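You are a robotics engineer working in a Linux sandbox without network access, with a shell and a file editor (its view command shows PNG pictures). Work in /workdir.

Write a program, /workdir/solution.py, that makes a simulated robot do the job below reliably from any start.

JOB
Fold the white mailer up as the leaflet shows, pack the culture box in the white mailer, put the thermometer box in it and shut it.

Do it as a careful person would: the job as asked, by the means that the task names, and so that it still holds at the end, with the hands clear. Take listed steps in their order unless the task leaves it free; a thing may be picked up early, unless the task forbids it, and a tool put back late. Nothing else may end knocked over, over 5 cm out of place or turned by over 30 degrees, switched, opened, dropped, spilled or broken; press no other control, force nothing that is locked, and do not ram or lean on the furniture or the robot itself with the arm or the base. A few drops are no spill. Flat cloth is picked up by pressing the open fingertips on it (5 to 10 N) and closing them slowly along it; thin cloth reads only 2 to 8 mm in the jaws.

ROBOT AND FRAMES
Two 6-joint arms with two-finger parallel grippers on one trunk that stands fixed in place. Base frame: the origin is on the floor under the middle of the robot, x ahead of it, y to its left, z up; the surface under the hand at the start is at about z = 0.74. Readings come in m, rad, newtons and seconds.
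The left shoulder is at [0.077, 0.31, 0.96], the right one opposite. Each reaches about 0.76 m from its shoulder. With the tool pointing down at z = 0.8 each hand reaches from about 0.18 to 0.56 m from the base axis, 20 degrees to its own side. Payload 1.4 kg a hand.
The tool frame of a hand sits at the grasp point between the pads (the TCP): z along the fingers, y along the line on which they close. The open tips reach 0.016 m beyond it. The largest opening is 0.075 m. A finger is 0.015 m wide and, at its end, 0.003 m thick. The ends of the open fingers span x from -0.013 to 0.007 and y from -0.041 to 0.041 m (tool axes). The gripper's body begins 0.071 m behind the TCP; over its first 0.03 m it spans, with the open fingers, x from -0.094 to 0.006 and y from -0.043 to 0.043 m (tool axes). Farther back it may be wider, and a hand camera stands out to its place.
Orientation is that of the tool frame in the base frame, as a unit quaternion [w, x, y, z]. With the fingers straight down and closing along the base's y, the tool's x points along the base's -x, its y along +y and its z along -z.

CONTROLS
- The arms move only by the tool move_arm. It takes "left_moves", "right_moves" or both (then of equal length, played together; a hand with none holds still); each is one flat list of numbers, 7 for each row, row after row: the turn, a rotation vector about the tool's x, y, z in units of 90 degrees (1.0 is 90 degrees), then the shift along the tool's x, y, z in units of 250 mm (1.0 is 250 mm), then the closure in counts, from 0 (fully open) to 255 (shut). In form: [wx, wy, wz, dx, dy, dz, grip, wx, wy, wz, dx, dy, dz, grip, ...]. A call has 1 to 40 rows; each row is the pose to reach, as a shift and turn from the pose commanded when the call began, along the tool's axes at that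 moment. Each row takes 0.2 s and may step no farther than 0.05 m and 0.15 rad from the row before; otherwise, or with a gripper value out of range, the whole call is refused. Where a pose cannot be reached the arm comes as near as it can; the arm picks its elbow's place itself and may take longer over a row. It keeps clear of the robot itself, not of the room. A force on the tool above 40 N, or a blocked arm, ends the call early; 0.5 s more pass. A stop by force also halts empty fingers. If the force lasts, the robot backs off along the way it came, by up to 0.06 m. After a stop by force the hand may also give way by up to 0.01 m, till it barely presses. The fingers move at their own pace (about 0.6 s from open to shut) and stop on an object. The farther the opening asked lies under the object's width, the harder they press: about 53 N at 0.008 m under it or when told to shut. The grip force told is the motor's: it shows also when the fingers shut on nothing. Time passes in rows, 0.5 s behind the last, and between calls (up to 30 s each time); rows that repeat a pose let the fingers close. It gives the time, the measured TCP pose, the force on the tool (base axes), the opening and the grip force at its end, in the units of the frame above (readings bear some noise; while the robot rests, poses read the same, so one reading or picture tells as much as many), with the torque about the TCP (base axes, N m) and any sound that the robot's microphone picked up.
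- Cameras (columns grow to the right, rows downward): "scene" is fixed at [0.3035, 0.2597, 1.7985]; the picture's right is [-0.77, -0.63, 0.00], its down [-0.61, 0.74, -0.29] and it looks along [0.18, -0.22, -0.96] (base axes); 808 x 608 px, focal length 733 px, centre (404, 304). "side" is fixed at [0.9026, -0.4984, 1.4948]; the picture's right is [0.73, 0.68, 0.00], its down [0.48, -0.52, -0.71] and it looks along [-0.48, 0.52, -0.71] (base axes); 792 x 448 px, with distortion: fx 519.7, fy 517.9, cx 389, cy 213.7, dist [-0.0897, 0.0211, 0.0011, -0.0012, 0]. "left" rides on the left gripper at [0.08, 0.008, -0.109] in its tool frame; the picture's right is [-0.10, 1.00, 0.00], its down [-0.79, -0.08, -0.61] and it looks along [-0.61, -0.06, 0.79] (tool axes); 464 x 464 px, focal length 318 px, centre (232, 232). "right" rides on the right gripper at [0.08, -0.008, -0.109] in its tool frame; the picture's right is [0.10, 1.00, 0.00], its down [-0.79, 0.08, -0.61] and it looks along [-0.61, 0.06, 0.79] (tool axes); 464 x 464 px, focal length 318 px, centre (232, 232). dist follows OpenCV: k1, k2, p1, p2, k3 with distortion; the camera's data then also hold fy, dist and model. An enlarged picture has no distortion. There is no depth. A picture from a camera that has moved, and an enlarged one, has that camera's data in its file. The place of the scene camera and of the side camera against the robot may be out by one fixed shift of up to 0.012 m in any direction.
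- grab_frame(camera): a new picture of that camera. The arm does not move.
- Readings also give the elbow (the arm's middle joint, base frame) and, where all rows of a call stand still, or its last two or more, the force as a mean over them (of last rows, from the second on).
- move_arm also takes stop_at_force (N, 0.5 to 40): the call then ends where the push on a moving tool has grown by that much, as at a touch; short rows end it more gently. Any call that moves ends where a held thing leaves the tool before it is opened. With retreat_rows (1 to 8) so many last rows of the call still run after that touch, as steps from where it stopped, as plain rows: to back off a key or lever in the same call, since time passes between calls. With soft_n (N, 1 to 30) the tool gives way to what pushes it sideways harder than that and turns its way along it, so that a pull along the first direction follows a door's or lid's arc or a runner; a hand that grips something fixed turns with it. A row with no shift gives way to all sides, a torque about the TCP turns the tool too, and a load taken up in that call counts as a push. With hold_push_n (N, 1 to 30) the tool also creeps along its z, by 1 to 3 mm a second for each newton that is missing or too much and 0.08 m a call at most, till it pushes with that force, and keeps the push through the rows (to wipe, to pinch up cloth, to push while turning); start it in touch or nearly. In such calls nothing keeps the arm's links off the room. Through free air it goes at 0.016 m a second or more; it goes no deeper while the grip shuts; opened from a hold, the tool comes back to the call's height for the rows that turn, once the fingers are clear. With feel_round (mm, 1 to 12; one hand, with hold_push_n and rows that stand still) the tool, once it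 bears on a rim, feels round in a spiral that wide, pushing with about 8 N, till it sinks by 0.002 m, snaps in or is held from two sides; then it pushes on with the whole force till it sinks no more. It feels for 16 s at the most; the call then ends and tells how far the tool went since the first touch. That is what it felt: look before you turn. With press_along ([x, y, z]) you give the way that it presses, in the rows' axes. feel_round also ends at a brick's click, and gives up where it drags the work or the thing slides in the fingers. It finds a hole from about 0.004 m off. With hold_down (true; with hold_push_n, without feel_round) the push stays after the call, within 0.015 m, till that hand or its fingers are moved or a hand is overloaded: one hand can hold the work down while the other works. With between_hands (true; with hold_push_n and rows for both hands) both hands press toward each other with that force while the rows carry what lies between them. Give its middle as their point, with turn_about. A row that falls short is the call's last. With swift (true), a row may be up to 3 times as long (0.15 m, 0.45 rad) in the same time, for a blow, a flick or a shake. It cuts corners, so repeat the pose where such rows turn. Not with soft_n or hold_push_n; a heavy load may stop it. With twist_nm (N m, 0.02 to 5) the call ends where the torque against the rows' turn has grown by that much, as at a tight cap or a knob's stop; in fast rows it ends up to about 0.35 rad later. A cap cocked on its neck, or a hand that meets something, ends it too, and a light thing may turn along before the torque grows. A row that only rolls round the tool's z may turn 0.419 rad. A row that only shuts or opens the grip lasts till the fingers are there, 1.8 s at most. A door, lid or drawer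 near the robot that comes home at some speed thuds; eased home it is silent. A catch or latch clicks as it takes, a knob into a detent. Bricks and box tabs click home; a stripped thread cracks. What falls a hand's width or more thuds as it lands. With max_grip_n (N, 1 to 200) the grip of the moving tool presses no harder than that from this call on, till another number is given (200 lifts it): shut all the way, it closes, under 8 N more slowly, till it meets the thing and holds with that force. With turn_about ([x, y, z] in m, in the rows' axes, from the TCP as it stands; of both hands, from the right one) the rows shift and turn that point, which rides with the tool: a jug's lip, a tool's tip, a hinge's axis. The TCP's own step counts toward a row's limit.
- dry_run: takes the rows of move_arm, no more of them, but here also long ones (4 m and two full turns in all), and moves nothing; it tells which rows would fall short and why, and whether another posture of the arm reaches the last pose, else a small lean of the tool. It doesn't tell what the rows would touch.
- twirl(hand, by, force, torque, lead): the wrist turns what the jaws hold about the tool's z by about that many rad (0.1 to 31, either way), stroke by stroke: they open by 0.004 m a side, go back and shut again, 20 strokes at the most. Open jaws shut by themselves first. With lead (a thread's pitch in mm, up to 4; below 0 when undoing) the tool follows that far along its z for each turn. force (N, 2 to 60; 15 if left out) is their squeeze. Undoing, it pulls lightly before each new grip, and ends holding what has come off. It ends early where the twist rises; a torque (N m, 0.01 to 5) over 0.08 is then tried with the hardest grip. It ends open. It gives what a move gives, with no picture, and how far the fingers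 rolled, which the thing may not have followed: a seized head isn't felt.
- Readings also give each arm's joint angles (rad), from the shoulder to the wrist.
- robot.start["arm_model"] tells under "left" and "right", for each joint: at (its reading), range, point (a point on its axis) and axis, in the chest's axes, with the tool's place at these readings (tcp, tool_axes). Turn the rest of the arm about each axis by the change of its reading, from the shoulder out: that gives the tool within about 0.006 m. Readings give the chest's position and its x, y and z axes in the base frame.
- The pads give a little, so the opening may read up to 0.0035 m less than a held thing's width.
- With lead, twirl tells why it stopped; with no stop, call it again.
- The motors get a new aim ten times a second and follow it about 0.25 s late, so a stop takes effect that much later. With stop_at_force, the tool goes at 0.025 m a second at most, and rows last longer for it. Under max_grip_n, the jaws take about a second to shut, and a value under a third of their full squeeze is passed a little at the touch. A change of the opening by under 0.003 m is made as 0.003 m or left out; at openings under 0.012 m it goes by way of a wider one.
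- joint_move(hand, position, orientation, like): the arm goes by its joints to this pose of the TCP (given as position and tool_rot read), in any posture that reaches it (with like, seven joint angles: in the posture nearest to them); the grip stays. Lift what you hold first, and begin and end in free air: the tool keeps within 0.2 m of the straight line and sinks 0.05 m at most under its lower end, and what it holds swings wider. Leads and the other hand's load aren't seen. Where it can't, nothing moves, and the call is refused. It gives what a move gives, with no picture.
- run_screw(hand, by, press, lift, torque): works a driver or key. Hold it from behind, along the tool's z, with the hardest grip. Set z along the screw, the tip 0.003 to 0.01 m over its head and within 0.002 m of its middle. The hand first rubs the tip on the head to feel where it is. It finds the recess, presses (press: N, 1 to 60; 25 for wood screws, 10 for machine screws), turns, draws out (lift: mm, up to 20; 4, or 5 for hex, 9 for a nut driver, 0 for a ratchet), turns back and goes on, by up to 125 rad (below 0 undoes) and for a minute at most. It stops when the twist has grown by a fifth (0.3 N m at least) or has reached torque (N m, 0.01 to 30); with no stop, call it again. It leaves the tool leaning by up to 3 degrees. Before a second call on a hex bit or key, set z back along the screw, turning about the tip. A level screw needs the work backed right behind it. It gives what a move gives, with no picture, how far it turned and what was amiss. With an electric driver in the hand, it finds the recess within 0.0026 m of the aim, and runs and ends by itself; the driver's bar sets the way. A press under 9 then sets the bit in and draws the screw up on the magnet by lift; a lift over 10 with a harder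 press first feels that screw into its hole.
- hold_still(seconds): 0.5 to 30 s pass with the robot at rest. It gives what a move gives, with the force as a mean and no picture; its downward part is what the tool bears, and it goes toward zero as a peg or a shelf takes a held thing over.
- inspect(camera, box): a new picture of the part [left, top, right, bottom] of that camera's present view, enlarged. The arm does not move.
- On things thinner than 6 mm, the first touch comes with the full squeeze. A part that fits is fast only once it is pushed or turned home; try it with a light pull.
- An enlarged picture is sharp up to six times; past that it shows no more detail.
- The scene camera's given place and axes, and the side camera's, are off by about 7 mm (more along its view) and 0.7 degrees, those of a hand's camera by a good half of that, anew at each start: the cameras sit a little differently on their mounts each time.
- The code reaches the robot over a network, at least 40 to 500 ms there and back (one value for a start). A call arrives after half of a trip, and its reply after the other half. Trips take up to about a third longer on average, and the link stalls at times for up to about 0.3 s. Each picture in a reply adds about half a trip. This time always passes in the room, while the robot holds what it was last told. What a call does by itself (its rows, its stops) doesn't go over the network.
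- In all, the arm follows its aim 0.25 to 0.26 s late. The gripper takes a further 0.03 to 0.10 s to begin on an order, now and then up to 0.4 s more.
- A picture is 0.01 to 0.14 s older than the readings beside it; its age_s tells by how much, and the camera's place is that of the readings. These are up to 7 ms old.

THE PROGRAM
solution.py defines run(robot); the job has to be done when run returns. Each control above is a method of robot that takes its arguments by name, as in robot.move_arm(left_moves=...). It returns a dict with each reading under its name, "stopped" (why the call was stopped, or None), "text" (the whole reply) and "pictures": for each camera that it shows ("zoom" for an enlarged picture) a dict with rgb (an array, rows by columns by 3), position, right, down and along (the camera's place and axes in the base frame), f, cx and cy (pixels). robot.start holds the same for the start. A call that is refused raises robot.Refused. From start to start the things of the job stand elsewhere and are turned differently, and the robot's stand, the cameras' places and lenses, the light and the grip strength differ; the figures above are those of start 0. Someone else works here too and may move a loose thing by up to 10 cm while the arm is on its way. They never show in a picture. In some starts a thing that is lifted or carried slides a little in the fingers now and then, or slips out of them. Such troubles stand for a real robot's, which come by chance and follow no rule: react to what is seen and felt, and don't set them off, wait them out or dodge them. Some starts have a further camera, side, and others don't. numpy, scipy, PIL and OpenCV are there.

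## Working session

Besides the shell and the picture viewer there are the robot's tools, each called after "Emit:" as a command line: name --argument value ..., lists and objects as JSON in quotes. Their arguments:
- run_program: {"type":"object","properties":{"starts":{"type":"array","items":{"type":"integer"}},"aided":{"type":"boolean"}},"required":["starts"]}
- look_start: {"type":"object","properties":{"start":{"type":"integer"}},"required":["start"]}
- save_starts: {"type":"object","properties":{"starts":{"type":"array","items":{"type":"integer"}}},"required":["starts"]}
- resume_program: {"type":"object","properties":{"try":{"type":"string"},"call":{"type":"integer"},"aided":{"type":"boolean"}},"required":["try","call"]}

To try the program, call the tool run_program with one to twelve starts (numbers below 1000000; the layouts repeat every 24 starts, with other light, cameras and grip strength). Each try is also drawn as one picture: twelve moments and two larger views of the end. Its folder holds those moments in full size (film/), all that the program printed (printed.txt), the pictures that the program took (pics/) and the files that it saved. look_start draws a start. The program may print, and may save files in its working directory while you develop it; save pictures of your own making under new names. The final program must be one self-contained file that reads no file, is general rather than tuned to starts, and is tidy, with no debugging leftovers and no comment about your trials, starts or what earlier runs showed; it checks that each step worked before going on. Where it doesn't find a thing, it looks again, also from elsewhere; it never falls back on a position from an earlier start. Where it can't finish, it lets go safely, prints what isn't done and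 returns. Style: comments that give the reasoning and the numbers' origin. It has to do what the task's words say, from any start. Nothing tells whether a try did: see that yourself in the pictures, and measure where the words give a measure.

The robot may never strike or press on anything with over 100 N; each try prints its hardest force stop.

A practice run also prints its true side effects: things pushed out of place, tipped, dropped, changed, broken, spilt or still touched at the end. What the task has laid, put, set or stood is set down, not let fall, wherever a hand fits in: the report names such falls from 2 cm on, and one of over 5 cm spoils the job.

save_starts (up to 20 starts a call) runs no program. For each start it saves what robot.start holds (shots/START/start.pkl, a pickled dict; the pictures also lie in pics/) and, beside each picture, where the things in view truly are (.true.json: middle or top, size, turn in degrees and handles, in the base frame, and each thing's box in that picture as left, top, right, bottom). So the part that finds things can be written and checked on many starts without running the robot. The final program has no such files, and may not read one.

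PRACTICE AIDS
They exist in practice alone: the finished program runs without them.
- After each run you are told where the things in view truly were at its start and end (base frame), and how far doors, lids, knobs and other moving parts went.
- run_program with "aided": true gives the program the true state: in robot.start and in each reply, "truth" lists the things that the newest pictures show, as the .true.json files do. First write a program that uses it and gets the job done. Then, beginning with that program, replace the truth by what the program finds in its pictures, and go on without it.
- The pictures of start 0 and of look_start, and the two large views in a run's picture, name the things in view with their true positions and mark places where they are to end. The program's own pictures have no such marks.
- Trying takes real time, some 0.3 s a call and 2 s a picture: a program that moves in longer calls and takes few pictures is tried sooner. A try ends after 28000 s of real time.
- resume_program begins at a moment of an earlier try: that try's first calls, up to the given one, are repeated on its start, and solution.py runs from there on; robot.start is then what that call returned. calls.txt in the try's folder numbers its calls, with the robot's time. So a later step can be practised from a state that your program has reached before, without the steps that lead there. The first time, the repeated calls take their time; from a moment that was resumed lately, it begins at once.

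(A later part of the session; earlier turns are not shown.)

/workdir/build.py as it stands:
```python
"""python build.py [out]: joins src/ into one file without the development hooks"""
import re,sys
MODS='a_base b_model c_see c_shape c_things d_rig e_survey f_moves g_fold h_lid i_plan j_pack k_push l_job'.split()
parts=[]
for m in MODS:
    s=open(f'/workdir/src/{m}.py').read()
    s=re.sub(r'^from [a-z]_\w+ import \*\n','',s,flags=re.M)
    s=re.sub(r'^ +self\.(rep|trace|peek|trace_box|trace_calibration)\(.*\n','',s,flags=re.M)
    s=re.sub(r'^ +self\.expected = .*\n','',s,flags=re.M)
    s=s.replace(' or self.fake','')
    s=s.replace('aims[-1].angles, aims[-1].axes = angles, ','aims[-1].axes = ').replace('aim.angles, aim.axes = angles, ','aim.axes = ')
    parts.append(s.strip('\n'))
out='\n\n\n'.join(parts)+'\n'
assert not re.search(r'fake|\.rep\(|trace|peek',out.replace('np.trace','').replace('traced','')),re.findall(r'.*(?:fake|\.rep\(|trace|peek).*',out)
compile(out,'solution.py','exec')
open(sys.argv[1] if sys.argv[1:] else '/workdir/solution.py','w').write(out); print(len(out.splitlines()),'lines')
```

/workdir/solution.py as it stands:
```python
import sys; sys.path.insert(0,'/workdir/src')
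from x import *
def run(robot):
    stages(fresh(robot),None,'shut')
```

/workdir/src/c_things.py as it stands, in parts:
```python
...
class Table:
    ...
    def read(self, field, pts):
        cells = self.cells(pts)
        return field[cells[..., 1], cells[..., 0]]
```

```bash
cd /workdir/src && cat x.py dev.py; cat /workdir/tools/sub.py; ls /tmp/*.py /workdir/tools
```

```text
"""experiment helpers (M frame in mm)"""
from l_job import *
import dev, clear, sys, pickle
def short(k): return k if isinstance(k,str) else {'front ear':'fe','back ear':'be'}.get(k[0],k[0][0])+'RL'[k[1]<0]
D=np.radians
NAME={'front':'front wall','back':'back wall','lid':'lid','tuck':'tuck flap'}
for s_,w_ in ((1,'right'),(-1,'left')):
    NAME.update({('outer',s_):w_+' outer wall',('top',s_):w_+' wall top',('inner',s_):w_+' inner wall',('front ear',s_):w_+' front ear',('back ear',s_):w_+' back ear',('wing',s_):w_+' lid wing'})
def caller():
    f=sys._getframe(2)
    while f.f_code.co_name in('follow','go','arrive','travel','sweep'): f=f.f_back
    return f.f_code.co_name+str(f.f_lineno)
class Dev:
    cams=('scene',); quiet=False; fake=False; clicks=0; low=[]
    def trace_calibration(j,hand,views,misfit): print(hand,len(views),'views',round(misfit,2))
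    def where(j,h,y=None): a=j.arms[h]; return apply(inv(j.base)@a.true_pose(),[0,a.goal.y if y is None else y,TIP_Z])*1000
    def rep(j,h,label,y=None): j.fake or j.quiet or label in('holding','rolled','pinched','slid','gripped','set down') or print(label,h[0],j.where(h,y),'miss',j.where(h,y)-apply(inv(j.base),j.arms[h].goal.tip())*1000,'F',j.base[:3,:3].T@np.array(j.reply[h+'_force']),'w',round(j.reply[h+'_gripper_width']*1000,1),j.reply[h+'_grip_force'])
    def snap(j,label,cams=('side',),**k): dev.snap(j,label,cams=cams,**k)
    watch=(); verbose=False
    def trace(j,h,axes):
        if j.fake or not j.watch or not j.verbose: return
        a=j.arms[h]; print('   ',j.ang(*j.watch),'push',axes.T@a.goal.push,'miss',1000*axes.T@(apply(a.true_pose(),[0,a.goal.y,TIP_Z])-a.goal.tip()),'F',-axes.T@j.reply[h+'_force'])
    def true_angles(j):
        T=dev.truth(j); return {k:D(T[n]['now']) for k,n in NAME.items() if n in T and 'now' in T[n]}
    def pictures(j): j._pics=super().pictures(); return j._pics
    def look(j,*searches,label=None,**kw):
        label=label or sys._getframe(1).f_code.co_name+str(sys._getframe(1).f_lineno)
        if j.fake: return j.flush(label)
        b0,A0,G0=j.base,dict(j.angles),dict(j.give); T={}
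        try: shape=super().look(*searches,**kw)
        finally:
            pics=j._pics; del j._pics
            for r in j.robot.recent[-3:]: T.update({t['name'].replace('white mailer','').strip():t for t in r.get('truth') or []})
            TA={k:D(T[n]['now']) for k,n in NAME.items() if n in T and 'now' in T[n]}
            j.robot.npic+=1; pickle.dump((label,[dev.pack(p) for p in pics],b0,A0,G0,searches,kw,TA),open(f'look_{j.robot.npic:03d}.pkl','wb'))
            ims=[cv2.resize(p.rgb[...,::-1],(int(464*p.rgb.shape[1]/p.rgb.shape[0]),464),interpolation=cv2.INTER_AREA) for p in pics]; im=np.hstack(ims); cv2.putText(im,label,(8,30),0,1,(0,255,255),2); cv2.imwrite(f'look_{j.robot.npic:03d}.jpg',im)
        d=inv(b0)@j.base
        print('look',j.robot.npic,f'c{j.robot.n} | {shape.share():.2f} moved {d[0,3]*1000:.0f},{d[1,3]*1000:.0f},{np.degrees(d[1,0]):.1f}',' '.join(short(k)+f'={np.degrees(v):.0f}'+(f'({np.degrees(TA[k]):.0f}!)' if abs(TA.get(k,v)-v)>D(3) else '') for k,v in j.angles.items() if j.give[k]>.05 and abs(v-j.told.get(k,0))>D(2) or abs(TA.get(k,v)-v)>D(3)))
        j.told=dict(j.angles); dev.save(j,f'L{j.robot.npic}',True)
        return shape
    told={}
    def trace_box(j,name,pic,cam,t,length,share,was=None):
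        T=[x for x in j.robot.last.get('truth') or [] if x['name']==name]; im=pic.rgb[...,::-1].copy(); s=f'{name[:5]} {cam} {length*1000:.0f} {share:.2f}'
        if t is not None:
            for p in box_outline(pic,name,t,j.panels())[1]: cv2.circle(im,tuple(np.round(p).astype(int)),1,(255,0,0),-1)
            if was is not None: d=inv(was)@t; s+=f' slid {d[:3,3]*1000} tilt {np.degrees(rotvec(d[:3,:3])[1]):.0f}'
            else: s+=f' at {t[0,3]:.3f},{t[1,3]:.3f},{np.degrees(heading_of(t)):.0f} M{apply(inv(j.base),t[:3,3])[:2]*1000}'
        cv2.putText(im,s[:22],(8,30),0,.8,(0,255,255),2); j.robot.npic+=1; cv2.imwrite(f'box_{j.robot.npic:03d}.jpg',im)
        if share<.93 or was is None or np.linalg.norm(d[:3,3])>.004: print('  box',j.robot.npic,s)
    def spot(j,*a): return j.fake or super().spot(*a)
    def hand_picture(j,h): return None if j.fake else super().hand_picture(h)
    def sits_well(j,n,h): return j.fake or super().sits_well(n,h)
    def find_blank(j):
        pic=super().find_blank(); e=j.__dict__.pop('expected',None); p,h=flat(j.base[:3,3]),flat(j.base[:3,0])
        if e: print(f'  push {e[3][0]} k{e[4]} {e[5]*1000:.0f}/{e[2]} -> {p.real:.3f},{p.imag:.3f},{np.degrees(np.angle(h)):.1f} err {(p-e[0]).real*1000:.0f},{(p-e[0]).imag*1000:.0f},{np.degrees(np.angle(h/e[1])):.1f}')
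        return pic
    use_truth=True; near={}; tips=False
    def flush(j,label=''):
        print('--',label,'; '.join(f'{k[0]}={v[0]*1000:.0f}({v[1]} {v[2]} {v[3]})' for k,v in j.near.items() if j.tips or not k[1])); j.near.clear()
    def peek(j,label=''):
        if j.fake: return j.flush(label)
    def ang(j,*names):
        if j.fake: return ''
        T=dev.truth(j); m=T.get('')
        return ' '.join(f"{''.join(w[0] for w in n.split())}={T[n]['now'] if n in T else '?'}" for n in names)+(f" @{m['centre'][0]},{m['centre'][1]},{m['yaw']:.0f}" if m else '')
    logged={}
    def log(j,who,hands):
        s=f'{j.robot.n} {who}'; v=lambda a:','.join(f'{x:.0f}' for x in a); R=j.base[:3,:3].T
        for h in hands:
            a=j.arms[h]; s+=f' {h[0]}[{v(j.where(h))}] m[{v(-1000*R@a.miss())}] p[{v(R@a.goal.push)}] F[{v(R@np.array(j.reply[h+"_force"]))}] w{a.opening*1000:.0f}/{j.reply[h+"_grip_force"]:.0f}'
        now={short(k):np.degrees(x) for k,x in j.true_angles().items()}; m=dev.truth(j).get('')
        if m: now.update(X=m['centre'][0]*1000,Y=m['centre'][1]*1000,yaw=m['yaw'],tilt=m['tilt'])
        ch={k:x for k,x in now.items() if abs(x-j.logged.get(k,0))>1.4}; j.logged={**j.logged,**ch}
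        open('trace.txt','a').write(s+' | '+' '.join(f'{k}={x:.0f}' for k,x in ch.items())+'\n')
    def follow(j,rest=1,**paths):
        n=max(len(p) for p in paths.values()); worst=(9,); near={}; reach=(9,)
        for k in list(range(0,n,1 if j.fake else 3))+[n-1]:
            a={h:(paths[h][min(k,len(paths[h])-1)] if h in paths else j.arms[h].goal) for h in HANDS}
            worst=min(worst,clear.hands(j.arms['left'],a['left'].t,a['left'].gap,j.arms['right'],a['right'].t,a['right'].gap)+(k,))
            for h in paths:
                worst=min(worst,clear.trunk(j.arms[h],a[h].t,a[h].gap)+(k,)); reach=min(reach,(j.arms[h].motor_angles(a[h].t)[1],h,k))
            if j.fake:
                A=next((x.angles for x in a.values() if hasattr(x,'angles')),j.angles)
                for h in HANDS:
                    if h in paths or A is not j.angles:
                        for name,(d,part) in [*clear.mailer(a[h].t,a[h].gap,j.base,A,True).items(),*[(n,(d,l.upper())) for n,(d,l) in clear.links(j.arms[h],a[h].t,j.base,A).items()]]:
                            key=h[0]+':'+clear.nm(name)+'*'*part.isupper()
                            if d<near.get(key,(.005,))[0]: near[key]=(d,part,k,' '.join(f'{short(c)}{np.degrees(a):.0f}' for c,a in A.items() if abs(a-j.angles.get(c,0))>.01))
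        who=j.robot.n+1 if not j.fake else __import__('sys')._getframe(0).f_code.co_name and caller()
        if worst[0]<0.005: print('!! clearance',round(worst[0]*1000),worst[1:],'of',n,'call',who)
        if reach[0]<(.15 if j.fake else 0.05): print('!! reach',round(reach[0],2),reach[1:],'of',n,'call',who)
        if not j.fake:
            try: return super().follow(rest,**paths)
            finally: j.log(caller(),paths)
        for h,p in paths.items():
            for aim in p:
                w=apply(inv(j.base)@aim.t,clear.shape(round(aim.gap*1000))[0][::7]); j.low.append(w[w[:,2]<.03])
        for k,v in near.items():
            key=(k,'tip' in v[1])
            if v[0]<j.near.get(key,(9,))[0]: j.near[key]=(v[0],v[1],who,v[3])
        j.rows+=n+rest+3
        for h,p in paths.items():
            arm=j.arms[h]; arm.goal=p[-1].towards(p[-1],0); arm.q=arm.motor_angles(arm.goal.t)[0]; arm.opening=max(arm.goal.gap,abs(arm.goal.y)/.522)
            j.reply[h+'_grip_force']=10 if .001<arm.goal.gap<.066 else 0
_through=through
def through_dev(start,aims,step=0.012):
    path=[]; last=start
    for b in aims:
        seg=_through(last,[b],step); A=getattr(last,'angles',None) or getattr(b,'angles',None); last=b
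        if hasattr(b,'angles'):
            for i,x in enumerate(seg): x.angles={k:A.get(k,0)+(v-A.get(k,0))*(i+1)/len(seg) for k,v in b.angles.items()}
        path+=seg
    return path
for m_ in ('d_rig','f_moves','g_fold','h_lid','j_pack','k_push'): sys.modules[m_].through=through_dev
class X(Dev,Job): pass
def upgrade(j):
    for a in j.arms.values():
        a.__dict__={**Arm(a.hand).__dict__,**a.__dict__}
        if a.friction[1]>.018: a.friction=a.friction-[0,.017,.01,.003,0,0]; a.lags=[]
    if not hasattr(j,'give'): j.give={k:LOOSE if abs(v)>.05 else FIRM for k,v in j.angles.items()}
    for k,v in dict(white={},boxes={},packed=[],table=None,grip=None).items(): j.__dict__.setdefault(k,v)
    return j
def load(robot,run,name,cls=X):
    j=dev.load(cls,robot,run,name); j.start_no=dev.start_no(); return upgrade(j)
def offline(run,name,cls=X):
    import pickle,glob
    n,d=pickle.load(open(glob.glob(f'/workdir/runs/{run}*/ck_{name}.pkl')[0],'rb')); j=cls.__new__(cls); j.__dict__.update(d); return upgrade(j)
def fake(x=.39,y=0,yaw=-90,**A):
    from plan import ang
    j=offline('022','survey'); j.fake=True; j.rows=0; j.reply={**{h+'_grip_force':0 for h in HANDS},**{h+'_force':[0,0,25] for h in HANDS}}; j.base=pose(turn(EZ,D(yaw)),[x,y,TABLE]); j.angles={**dict.fromkeys(CREASES,0.),**ang(**A)}
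    j.give={k:LOOSE if abs(v)>.05 else FIRM for k,v in j.angles.items()}
    for s,h in HAND_AT.items():
        a=j.arms[h]; a.errors=Arm.MEAN.copy(); a.errors[18:]=0; a.goal=j.ready(s); a.q=a.motor_angles(a.goal.t)[0]
    return j
KEYS=['survey','laid','walls','ears','sides','cult','therm','flaps','shut']
def stages(j,first=None,last='shut'):
    """run the stages after checkpoint `first` up to `last`, saving checkpoints"""
    import time,traceback
    j.__dict__.setdefault('shut',False); a=KEYS.index(first)+1 if first in KEYS else KEYS.index(first[1:]) if first else 0
    for key,(name,stage) in list(zip(KEYS,j.stages()))[a:KEYS.index(last)+1]:
        j.stage_key=key
        try: stage()
        except (Trouble,j.robot.Refused) as t:
            print('STOPPED in',name,':',t,[f'{f.name}:{f.lineno}' for f in traceback.extract_tb(t.__traceback__)][1:]); j.let_go(); return False
        dev.save(j,key)
    return True
def fresh(robot):
    j=X(dev.Proxy(robot)); j.start_no=dev.start_no(); return j
def tab(j,label,side=1):
    T=dev.truth(j); w='right' if side>0 else 'left'
    try: o,t,i=[T[w+n]['now'] for n in(' outer wall',' wall top',' inner wall')]
    except KeyError: print(label,'no truth'); return
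    p=panel_poses(np.eye(4),{('outer',1):D(o),('top',1):D(t),('inner',1):D(i)})[('inner',1)]
    h=HAND_AT[side]
    print(label,o,t,i,'back',T.get('back wall',{}).get('now'),'tab',1000*apply(p,[.238,0,.0015])[[0,2]],'tip',j.where(h,0),'F',j.base[:3,:3].T@np.array(j.reply[h+'_force']),'w',round(j.reply[h+'_gripper_width']*1000,1),j.reply[h+'_grip_force'],'clicks',j.clicks)
"""Development harness: counts calls, checkpoints, truth logging, labelled snapshots."""
import pickle, os, glob, re, numpy as np, cv2
np.set_printoptions(precision=1,suppress=True,linewidth=200)
class Proxy:
    def __init__(s,robot,n=0): s._r=robot; s.n=n; s.start=robot.start; s.Refused=robot.Refused; s.last=robot.start; s.npic=0; s.recent=[]
    def __getattr__(s,k):
        f=getattr(s._r,k)
        def call(**a):
            s.n+=1; r=f(**a); s.last=r; s.recent=s.recent[-3:]+[r]
            if r.get('stopped'): print('call',s.n,'STOPPED',r['stopped'].replace('; the commanded pose is now the measured one','')[11:])
            extra=[l for l in r['text'].split('\n') if not re.match(r'(t:|stops so far|stopped in|(left|right) joints allow|(left|right)_[a-z_ ]+:|chest|taken|[\d.]+ times)',l)]
            if extra: print('call',s.n,'TEXT',extra)
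            return r
        return call
def save(job,name,quiet=False):
    r=job.robot; d={k:v for k,v in job.__dict__.items() if k not in('robot','reply')}
    pickle.dump((r.n,d),open(f'ck_{name}.pkl','wb')); quiet or print('checkpoint',name,'call',r.n,'t',job.reply['t'])
def load(cls,robot,run,name):
    n,d=pickle.load(open(glob.glob(f'/workdir/runs/{run}*start{start_no()}/ck_{name}.pkl')[0],'rb'))
    job=cls.__new__(cls); job.__dict__.update(d); job.robot=Proxy(robot,n); job.reply=robot.start
    return job
def truth(job):
    return {t['name'].replace('white mailer','').strip():t for t in job.robot.last.get('truth',[]) or []}
def angles(job,label=''):
    T=truth(job); m=T.get('')
    print(label,'|',(m['centre'],m['yaw'],m['tilt']) if m else None,' '.join(f"{''.join(w[0] for w in n.split())+('k' if n=='tuck flap' else '')}={t['now']:.0f}" for n,t in sorted(T.items()) if 'now' in t and abs(t['now'])>0.6))
def snap(job,label,centre=None,r=0.2,cams=('side',)):
    from c_see import Picture, apply, box_corners
    c=job.base[:3,3]+[0,0,0.04] if centre is None else np.array(centre)
    for cam in cams:
        if cam in('left','right'): im=job.robot.grab_frame(camera=cam)['pictures'][cam]['rgb']
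        else:
            if cam=='side': d=pickle.load(open(f"/workdir/shots/{job.start_no}/start.pkl",'rb'))['pictures']['side']; p=Picture(d)
            else: p=job.scene
            u=p.project(c); k=r*p.f/np.linalg.norm(p.pose[:3,3]-c); h,w=p.hidden.shape
            b=[max(0,u[0]-k),max(0,u[1]-k*h/w),min(w,u[0]+k),min(h,u[1]+k*h/w)]
            im=job.robot.inspect(camera=cam,box=[int(v) for v in b])['pictures']['zoom']['rgb']
        im=im[...,::-1].copy(); cv2.putText(im,label,(8,30),0,1,(0,255,255),2)
        job.robot.npic+=1; cv2.imwrite(f'snap_{job.robot.npic:03d}.jpg',im)
    angles(job,label)
def start_no(): return int(re.search(r'start(\d+)',os.getcwd()).group(1))
def pack(p):
    import copy; q=copy.copy(p); q.rgb=cv2.imencode('.png',p.rgb)[1]; q.hidden=cv2.imencode('.png',p.hidden)[1]; q.blue=None; return q
def unpack(q):
    q.rgb=cv2.imdecode(q.rgb,-1); q.hidden=cv2.imdecode(q.hidden,-1); q.blue=cv2.GaussianBlur(q.rgb[...,2].astype(np.float32),(0,0),.7); return q
def sub(path,old,new):
    path='/workdir/src/'+path+'.py'; s=open(path).read(); assert s.count(old)==1,(path,old,s.count(old)); open(path,'w').write(s.replace(old,new))
/tmp/b1.py
/tmp/b2.py
/tmp/b3.py
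/tmp/built.py
/tmp/e1.py
/tmp/e2.py
/tmp/e3.py
/tmp/e4.py
/tmp/h1.py
/tmp/h_lid_055.py
/tmp/k1.py
/tmp/k2.py
/tmp/k3.py
/tmp/k4.py
/tmp/k5.py
/tmp/k6.py
/tmp/k7.py
/tmp/k8.py
/tmp/l1.py
/tmp/lag.py
/tmp/ld.py
/tmp/o1.py
/tmp/p1.py
/tmp/p10.py
/tmp/p11.py
/tmp/p12.py
/tmp/p13.py
/tmp/p14.py
/tmp/p15.py
/tmp/p2.py
/tmp/p3.py
/tmp/p4.py
/tmp/p5.py
/tmp/p6.py
/tmp/p7.py
/tmp/p8.py
/tmp/p9.py
/tmp/q1.py
/tmp/sub.py
/tmp/t.py
/tmp/w1.py

/workdir/tools:
k1.py
k2.py
k4.py
k5.py
k6.py
l1.py
ld.py
sub.py
```

```bash
cd /workdir && python - <<'E'
s=open('src/a_base.py').read()
doc='''"""Folds the white mailer as its leaflet shows, packs the culture box and the thermometer box, and shuts it.

The flat blank is found first and serves as the target on which both arms and all cameras are
calibrated. It is then pushed square before the robot and folded: front and back wall up, ears in,
side walls over till their tabs click. The boxes go in while the wings are still out of the way;
then tuck and wings are folded, and the lid is shut. A jointed model of the mailer is fitted to
pictures after each step, and a step that has not come right is done again.
"""
'''
open('src/a_base.py','w').write(doc+s)
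E
python build.py && grep -n "angles, aim\|\.angles = \|expected\|fake" solution.py; python -c "
import ast;ast.parse(open('/workdir/solution.py').read())"; grep -n "fold_tuck" runs/089_start122/trace.txt | cut -c1-200
```

```text
2473 lines
560:def expected_steps(pic, base, angles):
608:            pts, uv, n, owner = expected_steps(pic, base, dict(zip(CREASES, a)))
638:        self.pics, self.base, self.angles = pics, base, angles
639:        steps = [expected_steps(pic, base, angles) for pic in pics]
1314:# How far a crease may be off its expected angle (rad): unbroken or latched, and once worked on.
1347:        self.angles = dict.fromkeys(CREASES, 0.0)
398:491 fold_tuck11 l[-165,54,126] m[-2,-2,-1] p[0,0,0] F[2,-3,-1] w44/0 | 
399:492 fold_tuck12 l[-77,57,101] m[-0,1,0] p[0,0,0] F[-1,3,-2] w44/0 | Y=-2
400:493 fold_tuck13 l[-77,61,102] m[-0,-1,1] p[0,0,0] F[1,-4,0] w2/51 | 
401:494 fold_tuck23 r[130,83,236] m[2,1,1] p[0,0,0] F[1,-3,-1] w0/40 | 
402:495 fold_tuck24 r[-10,80,225] m[2,-1,-1] p[0,0,0] F[2,-3,-0] w0/40 | 
403:496 fold_tuck25 r[-10,76,228] m[2,0,-0] p[0,-0,0] F[-1,4,0] w0/39 l[-77,62,102] m[-0,0,1] p[0,0,0] F[0,-3,1] w2/51 | 
404:497 fold_tuck25 r[-11,67,231] m[1,3,0] p[-0,-1,-0] F[-0,5,2] w0/40 l[-77,63,102] m[-0,1,1] p[0,1,0] F[2,-4,1] w2/51 | tuck=3
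405:498 fold_tuck25 r[-11,52,230] m[1,-3,-1] p[-0,-4,-1] F[0,6,1] w0/39 l[-79,65,102] m[-2,3,1] p[0,3,0] F[-1,-5,0] w2/51 | lid=2 tuck=13 yaw=-94
406:499 fold_tuck25 r[-12,40,225] m[0,-5,-4] p[-1,-4,-2] F[3,2,2] w6/0 l[-78,66,102] m[-1,4,1] p[1,3,0] F[-1,-6,-0] w2/51 | tuck=24
407:500 fold_tuck25 r[-12,38,224] m[-0,2,-0] p[-1,-3,-3] F[2,0,2] w20/0 l[-77,66,102] m[-0,4,1] p[1,3,0] F[-2,-5,-0] w2/51 | yaw=-96
408:501 fold_tuck25 r[-13,37,221] m[-1,9,3] p[-1,-3,-3] F[2,0,4] w39/0 l[-77,66,102] m[-0,4,1] p[1,2,0] F[-3,-5,-1] w2/52 | wL=2
409:502 fold_tuck25 r[-13,36,221] m[-1,9,3] p[-0,-4,-3] F[1,2,2] w39/0 l[-77,66,102] m[-0,4,1] p[0,3,0] F[-1,-6,0] w2/51 | 
410:503 fold_tuck25 r[-13,34,220] m[-1,7,1] p[0,-5,-3] F[1,2,3] w39/0 l[-77,66,102] m[-0,4,1] p[-0,4,0] F[-1,-8,-0] w2/52 | tuck=26
411:504 fold_tuck25 r[-12,21,209] m[0,1,-1] p[1,-5,-4] F[1,3,5] w50/0 l[-77,66,102] m[-0,4,1] p[-1,4,0] F[0,-6,-0] w2/51 | lid=4 tuck=53
412:505 fold_tuck25 r[-12,12,192] m[-0,-4,-7] p[1,-4,-5] F[0,2,5] w52/0 l[-77,66,102] m[0,4,1] p[-1,3,0] F[-1,-4,-0] w2/51 | tuck=81
413:506 fold_tuck25 r[-11,13,182] m[1,-2,-5] p[1,-2,-5] F[2,-3,4] w58/0 l[-76,65,102] m[1,3,1] p[-1,2,0] F[0,-5,-0] w2/51 | tuck=97
414:507 fold_tuck25 r[-2,6,161] m[10,-11,-16] p[1,-1,-4] F[-0,-2,4] w54/11 l[-76,63,102] m[1,1,1] p[-1,1,0] F[1,-2,1] w2/51 | lid=0 tuck=113 X=397 Y=-5 yaw=-94
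415:508 fold_tuck25 r[-2,10,158] m[10,-12,-11] p[1,0,-3] F[-0,-3,4] w52/8 l[-76,63,102] m[1,1,1] p[-1,-0,0] F[-0,-3,1] w2/51 | tuck=118
416:510 fold_tuck25 r[-2,14,151] m[10,-11,-13] p[-0,1,-2] F[1,-3,2] w49/1 l[-74,61,102] m[3,-1,1] p[0,-1,0] F[0,-1,0] w2/50 | tuck=125
417:511 fold_tuck25 r[-2,14,151] m[10,-10,-13] p[-1,2,-1] F[2,-4,2] w49/1 l[-74,61,102] m[3,-1,1] p[1,-2,0] F[-2,-0,1] w2/50 | 
418:512 fold_tuck27 r[-0,12,182] m[12,-17,-35] p[0,0,0] F[0,-6,-8] w56/39 l[-71,58,111] m[6,-4,10] p[0,0,0] F[2,0,6] w2/51 | back=90 lid=-3 tuck=104 wL=-1 X=392 Y=-16 yaw=-92 tilt=3
421:515 fold_tuck31 l[-76,56,99] m[1,-0,-2] p[0,0,0] F[-1,3,-1] w44/0 | tilt=0
```

Emit:
run_program --starts '[147]'

```text
start 147: the program ran to its end; ended at 1178 s after 621 calls; force stops 0; side effects: none; picture: runs/090_start147/film.png
truly, at the start (base frame, m): white mailer middle [0.418, -0.1, 0.741], turned -102.0 degrees; culture box middle [0.399, 0.222, 0.749], turned 12.0 degrees; white mailer inside top [0.422, -0.101, 0.743], turned -102.0 degrees; thermometer box middle [0.34, -0.474, 0.749], turned -83.0 degrees; white mailer left front ear middle [0.356, 0.044, 0.741], turned to -0.0 degrees (shut 90.0, open 0.0); white mailer front wall middle [0.328, -0.08, 0.741], turned to 0.0 degrees (shut 90.0, open 0.0); white mailer left outer wall middle [0.447, 0.032, 0.741], turned to 0.0 degrees (shut 90.0, open 0.0); white mailer left wall top middle [0.454, 0.066, 0.741], turned to 0.0 degrees (shut 90.0, open 0.0); white mailer left inner wall middle [0.462, 0.099, 0.741], turned to 0.0 degrees (shut 90.0, open 0.0); white mailer right front ear middle [0.301, -0.205, 0.741], turned to -0.0 degrees (shut 90.0, open 0.0); white mailer left back ear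 middle [0.535, 0.005, 0.741], turned to 0.0 degrees (shut 90.0, open 0.0); white mailer right inner wall middle [0.375, -0.299, 0.741], turned to 0.0 degrees (shut 90.0, open 0.0); white mailer back wall middle [0.509, -0.12, 0.741], turned to -0.0 degrees (shut 90.0, open 0.0); white mailer right wall top middle [0.382, -0.266, 0.741], turned to 0.0 degrees (shut 90.0, open 0.0); white mailer right outer wall middle [0.389, -0.232, 0.741], turned to 0.0 degrees (shut 90.0, open 0.0); white mailer right back ear middle [0.481, -0.244, 0.741], turned to 0.0 degrees (shut 90.0, open 0.0)
truly, at the end (base frame, m): white mailer middle [0.378, -0.021, 0.741], turned -89.0 degrees; culture box middle [0.402, 0.019, 0.752], turned -86.0 degrees; white mailer inside top [0.382, -0.021, 0.743], turned -89.0 degrees; thermometer box middle [0.361, -0.029, 0.752], turned 94.0 degrees
truly, parts that move: white mailer left front ear turns from 90 (shut) to 0 (open) degrees: -0 at the start, -76.3 to 164.7 on the way, 89.5 at the end; white mailer front wall turns from 90 (shut) to 0 (open) degrees: 0 at the start, 0 to 160.7 on the way, 89.3 at the end; white mailer left outer wall turns from 90 (shut) to 0 (open) degrees: 0 at the start, -0.1 to 90.5 on the way, 89.6 at the end; white mailer left wall top turns from 90 (shut) to 0 (open) degrees: 0 at the start, -0.3 to 98.2 on the way, 81.1 at the end; white mailer left inner wall turns from 90 (shut) to 0 (open) degrees: 0 at the start, 0 to 110 on the way, 98.1 at the end; white mailer right front ear turns from 90 (shut) to 0 (open) degrees: -0 at the start, -76.3 to 166.8 on the way, 89.5 at the end; white mailer left back ear turns from 90 (shut) to 0 (open) degrees: 0 at the start, -44.2 to 168.6 on the way, 89.6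 at the end; white mailer right inner wall turns from 90 (shut) to 0 (open) degrees: 0 at the start, 0 to 108.1 on the way, 97.7 at the end
The mailer is folded, packed and shut.
```

View /workdir/runs/090_start147/film.png

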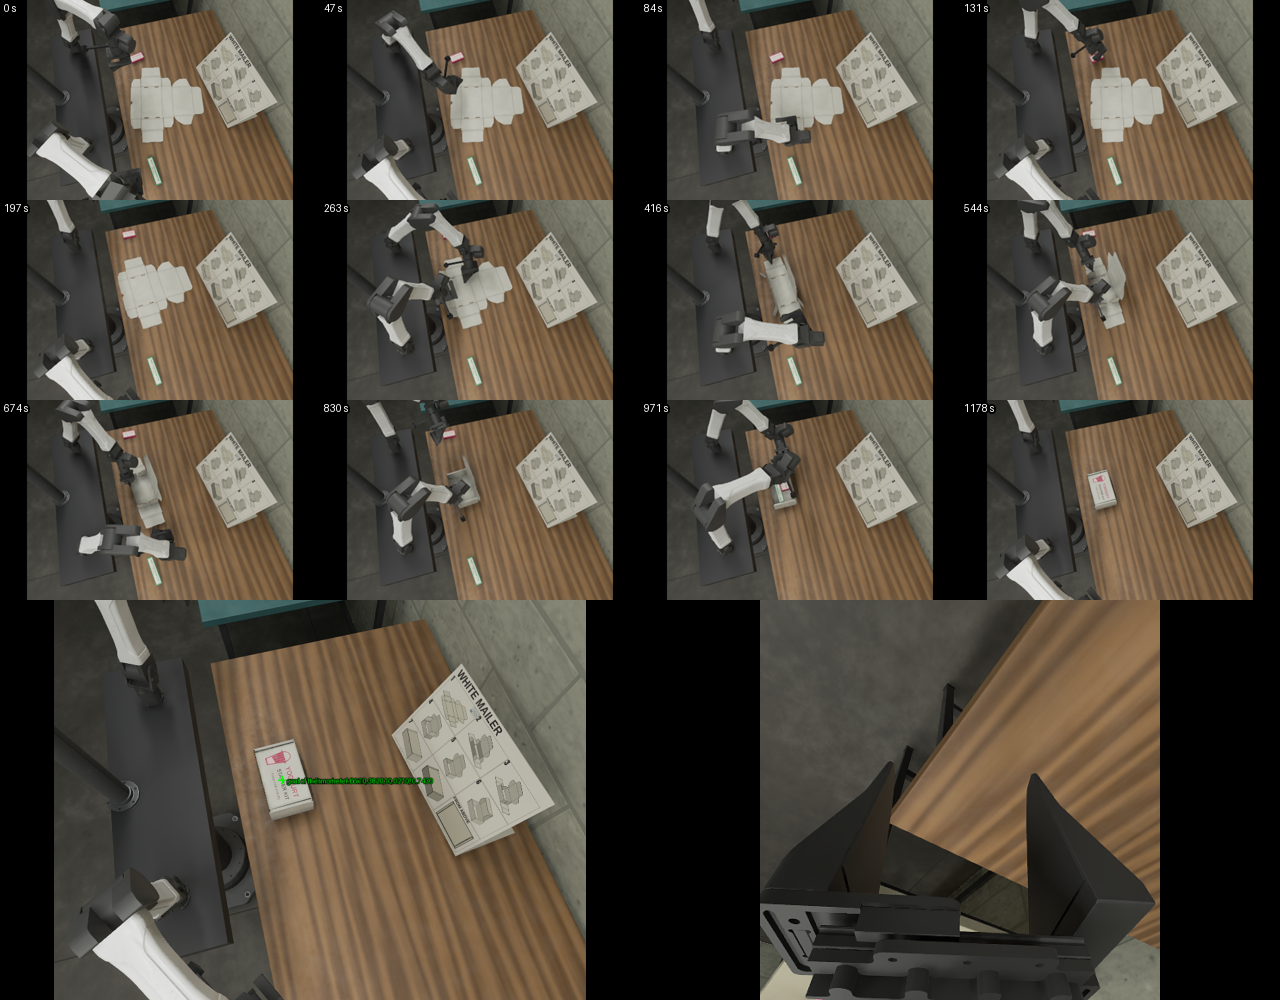

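```bash
cd /workdir && cp solution.py bak/solution_090.py && for s in 113 104; do grep "fold_tuck" runs/089_start$s/trace.txt | cut -c1-200; done; cat /tmp/k1.py /tmp/k5.py
```

```text
609 fold_tuck11 l[-166,55,126] m[-3,-1,-1] p[0,0,0] F[1,-2,0] w44/0 | 
610 fold_tuck12 l[-78,57,102] m[-1,1,1] p[0,0,0] F[-1,-0,2] w44/0 | 
611 fold_tuck13 l[-78,63,102] m[-1,1,1] p[0,0,0] F[1,-2,1] w2/52 | 
612 fold_tuck23 r[128,90,235] m[0,-0,-0] p[0,0,0] F[-0,-4,-2] w0/40 | 
613 fold_tuck24 r[-13,87,223] m[-1,-3,-1] p[0,0,0] F[1,-4,-2] w0/40 | 
614 fold_tuck25 r[-13,87,229] m[-1,2,2] p[0,-0,0] F[-1,4,1] w0/40 l[-79,62,102] m[-2,2,1] p[-0,0,0] F[0,-3,1] w2/52 | 
615 fold_tuck25 r[-13,70,229] m[-1,-3,-2] p[0,-1,-0] F[-1,4,1] w0/41 l[-79,62,102] m[-2,2,1] p[-0,1,0] F[0,-3,2] w2/52 | 
616 fold_tuck25 r[-13,57,230] m[-1,-7,-1] p[0,-4,-1] F[-0,6,1] w0/40 l[-79,65,102] m[-2,4,1] p[-0,3,0] F[-1,-4,0] w2/51 | lid=2 tuck=10 wL=2 yaw=-90
617 fold_tuck25 r[-14,51,229] m[-2,-3,-0] p[0,-4,-2] F[1,5,2] w6/0 l[-80,66,102] m[-3,6,1] p[-0,3,0] F[0,-6,-1] w2/51 | tuck=14 X=391
618 fold_tuck25 r[-14,44,227] m[-2,-0,1] p[0,-3,-3] F[1,0,2] w20/0 l[-79,66,102] m[-2,6,1] p[-0,3,0] F[0,-5,-1] w2/52 | lid=3 tuck=18
619 fold_tuck25 r[-13,43,222] m[-1,7,2] p[1,-3,-3] F[-1,-0,4] w39/0 l[-79,66,102] m[-2,6,1] p[-1,2,0] F[1,-5,0] w2/51 | 
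620 fold_tuck25 r[-14,43,222] m[-2,7,2] p[1,-4,-3] F[0,1,3] w39/0 l[-79,66,102] m[-2,6,1] p[-1,3,0] F[0,-4,1] w2/52 | 
621 fold_tuck25 r[-13,42,222] m[-1,6,2] p[2,-4,-3] F[-1,2,2] w39/0 l[-79,66,102] m[-2,6,1] p[-1,3,0] F[1,-5,1] w2/52 | 
622 fold_tuck25 r[-12,40,220] m[0,12,8] p[2,-4,-4] F[0,5,6] w50/0 l[-79,66,102] m[-2,6,1] p[-2,3,0] F[-1,-6,-1] w2/52 | tuck=21 yaw=-92
623 fold_tuck25 r[-12,40,219] m[0,11,8] p[2,-5,-5] F[-2,6,6] w50/0 l[-79,66,102] m[-2,6,1] p[-2,4,0] F[0,-6,-1] w2/52 | 
624 fold_tuck25 r[-12,38,217] m[-0,9,6] p[2,-6,-6] F[-0,6,7] w50/0 l[-79,66,102] m[-2,6,1] p[-1,5,0] F[-1,-7,-0] w2/52 | tuck=24
625 fold_tuck25 r[-12,19,186] m[0,-5,-14] p[1,-4,-7] F[-0,3,6] w53/0 l[-79,66,102] m[-2,6,1] p[-1,3,0] F[0,-5,-1] w2/52 | tuck=91
626 fold_tuck25 r[-10,18,179] m[2,-4,-10] p[2,-3,-6] F[-1,2,6] w58/0 l[-78,65,102] m[-1,5,1] p[-2,2,0] F[1,-5,1] w2/52 | tuck=101
627 fold_tuck25 r[1,9,160] m[13,-15,-19] p[3,-1,-5] F[-1,-0,4] w52/3 l[-80,65,102] m[-3,5,1] p[-2,1,0] F[2,-1,0] w2/52 | lid=1 tuck=118 yaw=-90
628 fold_tuck25 r[1,14,154] m[13,-14,-16] p[2,0,-3] F[-1,-3,3] w52/6 l[-80,63,102] m[-3,3,1] p[-1,-0,0] F[1,-0,0] w2/52 | lid=-1 yaw=-88
629 fold_tuck25 r[-1,17,155] m[11,-14,-11] p[1,2,-1] F[1,-6,2] w52/17 l[-80,62,102] m[-3,2,1] p[-1,-1,0] F[1,2,1] w2/52 | 
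630 fold_tuck25 r[-1,17,155] m[11,-14,-11] p[-0,3,-1] F[2,-6,1] w51/16 l[-79,62,102] m[-2,2,1] p[0,-2,0] F[-0,2,2] w2/52 | 
631 fold_tuck27 r[2,16,183] m[14,-21,-35] p[0,0,0] F[-0,-7,-8] w58/52 l[-77,61,107] m[-0,1,6] p[0,0,0] F[2,2,6] w2/52 | lid=-3 tuck=94 wL=0 Y=-7
634 fold_tuck31 l[-78,57,101] m[-1,2,0] p[0,0,0] F[-1,4,-2] w44/0 | Y=-3 tilt=0
614 fold_tuck11 l[-164,54,125] m[-1,-2,-2] p[0,0,0] F[2,-3,1] w44/0 | 
615 fold_tuck12 l[-78,57,102] m[-1,1,1] p[0,0,0] F[-1,0,2] w44/0 | Y=-11 yaw=-93
616 fold_tuck13 l[-78,62,102] m[-1,0,1] p[0,0,0] F[1,-3,1] w2/60 | X=389
617 fold_tuck23 r[130,83,235] m[2,-0,-1] p[0,0,0] F[1,-3,-1] w0/44 | 
618 fold_tuck24 r[-12,78,222] m[-0,-5,-3] p[0,0,0] F[1,-3,-1] w0/43 | 
619 fold_tuck25 r[-12,76,225] m[0,-1,-3] p[-0,-0,0] F[-1,3,0] w0/43 l[-78,62,102] m[-1,0,1] p[0,0,0] F[1,-3,1] w2/60 | 
620 fold_tuck25 r[-13,66,232] m[-1,0,1] p[0,-1,0] F[-1,5,2] w0/43 l[-78,62,102] m[-1,0,1] p[-0,1,0] F[1,-2,0] w2/60 | tuck=3
621 fold_tuck25 r[-13,52,230] m[-1,-4,-1] p[0,-4,-1] F[1,5,2] w0/44 l[-79,64,102] m[-2,3,1] p[-0,3,0] F[0,-5,0] w2/60 | lid=2 tuck=11 X=391
622 fold_tuck25 r[-13,45,228] m[-1,-1,-2] p[0,-4,-2] F[0,5,1] w6/0 l[-79,66,102] m[-2,4,1] p[-0,4,0] F[1,-7,0] w2/60 | tuck=18 X=393
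623 fold_tuck25 r[-14,38,225] m[-2,1,-0] p[1,-4,-2] F[0,0,2] w21/0 l[-79,67,102] m[-2,5,1] p[-1,3,0] F[-0,-7,0] w2/59 | lid=4 tuck=22 Y=-9 yaw=-95
624 fold_tuck25 r[-14,34,222] m[-2,5,3] p[1,-4,-3] F[0,1,4] w38/0 l[-79,67,101] m[-2,5,0] p[-1,3,0] F[1,-4,-1] w2/60 | tuck=27
625 fold_tuck25 r[-14,32,221] m[-2,3,2] p[2,-4,-3] F[0,1,3] w38/0 l[-79,67,101] m[-2,5,0] p[-1,3,0] F[1,-8,0] w2/61 | tuck=29
626 fold_tuck25 r[-13,22,211] m[-1,0,1] p[2,-4,-4] F[0,2,5] w50/0 l[-79,67,101] m[-2,5,0] p[-2,3,0] F[2,-6,0] w2/60 | tuck=51
627 fold_tuck25 r[-10,18,193] m[2,0,-6] p[2,-3,-5] F[-1,1,5] w54/0 l[-79,67,102] m[-2,5,1] p[-2,2,0] F[1,-5,0] w2/60 | tuck=80
628 fold_tuck25 r[-10,18,182] m[2,1,-6] p[2,-2,-5] F[-1,2,6] w58/0 l[-78,66,102] m[-1,5,1] p[-2,1,0] F[2,-4,1] w2/60 | tuck=96
629 fold_tuck25 r[-5,13,166] m[7,-5,-11] p[2,-1,-4] F[1,-1,4] w55/0 l[-80,67,102] m[-3,6,1] p[-2,1,0] F[2,-2,2] w2/60 | lid=2 tuck=113 X=396 yaw=-93
630 fold_tuck25 r[-3,14,161] m[9,-9,-8] p[2,-0,-3] F[-1,-0,5] w52/0 l[-81,67,101] m[-4,6,0] p[-2,0,0] F[1,-2,1] w2/60 | tuck=118
631 fold_tuck25 r[-2,18,155] m[10,-7,-10] p[1,1,-3] F[0,-3,3] w49/1 l[-80,67,102] m[-3,5,1] p[-1,-1,0] F[0,-0,1] w2/60 | tuck=126
632 fold_tuck25 r[-3,19,155] m[9,-7,-9] p[-0,2,-2] F[1,-3,2] w49/1 l[-78,65,101] m[-1,4,0] p[0,-1,0] F[-1,1,1] w2/60 | 
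633 fold_tuck27 r[-13,29,216] m[-1,-1,-1] p[0,0,0] F[-0,-2,-0] w51/0 l[-79,66,102] m[-2,5,1] p[0,0,0] F[-1,-0,2] w2/60 | tuck=71
636 fold_tuck31 l[-79,57,99] m[-2,1,-2] p[0,0,0] F[-1,3,-2] w44/0 | Y=-12
import sys; sys.path.insert(0,'/workdir/src'); sys.path.insert(0,'/workdir')
from plan import *
j=fake(.385); j.raise_front(); j.flush('front'); j.lift_lid(); j.raise_back(); j.flush('back'); j.angles.update(ang(fe=-40,be=-15)); j.fold_ears(1); j.fold_ears(-1); j.flush('ears'); 
for s in (1,-1): j.fold_side(s); j.expect_side(s,LATCHED,FIRM); j.flush('side')
j.fold_tuck(); j.flush('tuck'); j.fold_wing(1); j.fold_wing(-1); j.flush('wings'); j.shut_lid(); j.flush('lid')
L=np.concatenate(j.low)*1000
for y in range(-160,320,40):
    m=(L[:,1]>=y)&(L[:,1]<y+40)
    if m.any(): print(y,L[m,0].min().round(),L[m,0].max().round(),end=' | ')
print(j.rows)
import sys; sys.path.insert(0,'/workdir/src'); sys.path.insert(0,'/workdir')
from plan import *
import collections
class F(X):
    def follow(j,rest=1,**paths):
        f=sys._getframe(1); names=[]
        while f and f.f_code.co_name!='<module>':
            if f.f_code.co_name not in('follow','go','arrive','travel','sweep','<lambda>'): names.append(f.f_code.co_name)
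            f=f.f_back
        for h,p in paths.items():
            a=j.arms[h]; key='.'.join(names[::-1][1:3])+' '+h[0]
            for aim in p[::2]+p[-1:]:
                q,m=a.motor_angles(aim.t); lim=np.minimum(q-Q_MIN,Q_MAX-q); who=str(lim.argmin()+1) if lim.min()<m+.03 else 'e'
                T[key][col]=min(T[key].get(col,(9,'')),(m,who))
            a.goal=p[-1].towards(p[-1],0); a.q=a.motor_angles(a.goal.t)[0]; a.opening=max(a.goal.gap,abs(a.goal.y)/.522)
    def flush(j,l=''): pass
T=collections.defaultdict(dict)
cols=[(.33,0,0),(.345,0,0),(.36,0,0),(.375,0,0),(.39,0,0),(.405,0,0),(.42,0,0),(.375,.03,0),(.375,-.03,0),(.375,0,6),(.375,0,-6)]
def chain(j):
    j.raise_front(); j.lift_lid(); j.raise_back(); j.angles.update(ang(fe=-40,be=-15)); j.fold_ears(1); j.fold_ears(-1)
    for s in (1,-1): j.fold_side(s); j.expect_side(s,LATCHED,FIRM)
    j.boxes={CULTURE:pose(turn(EZ,D(151)),[.42,.42,.749]),THERMOMETER:pose(turn(EZ,D(180)),[.4,-.4,.749])}
    try:
        j.pack(CULTURE); j.boxes[CULTURE]=j.berth(CULTURE,-1,30,29,3); j.pack(THERMOMETER)
    except Trouble as t: print(col,t)
    j.fold_tuck(); j.fold_wing(1); j.fold_wing(-1); j.shut_lid()
for col in cols:
    j=fake(col[0],col[1],-90+col[2]); j.__class__=F; chain(j)
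print(' '*28,*[f'{c[0]*1000:.0f},{c[1]*1000:.0f},{c[2]}'.rjust(8) for c in cols])
for k,v in T.items():
    if min(m for m,_ in v.values())<.12: print(k.ljust(28),*[(f'{v[c][0]:.2f}{v[c][1]}' if c in v and v[c][0]<.2 else '').rjust(8) for c in cols])
```

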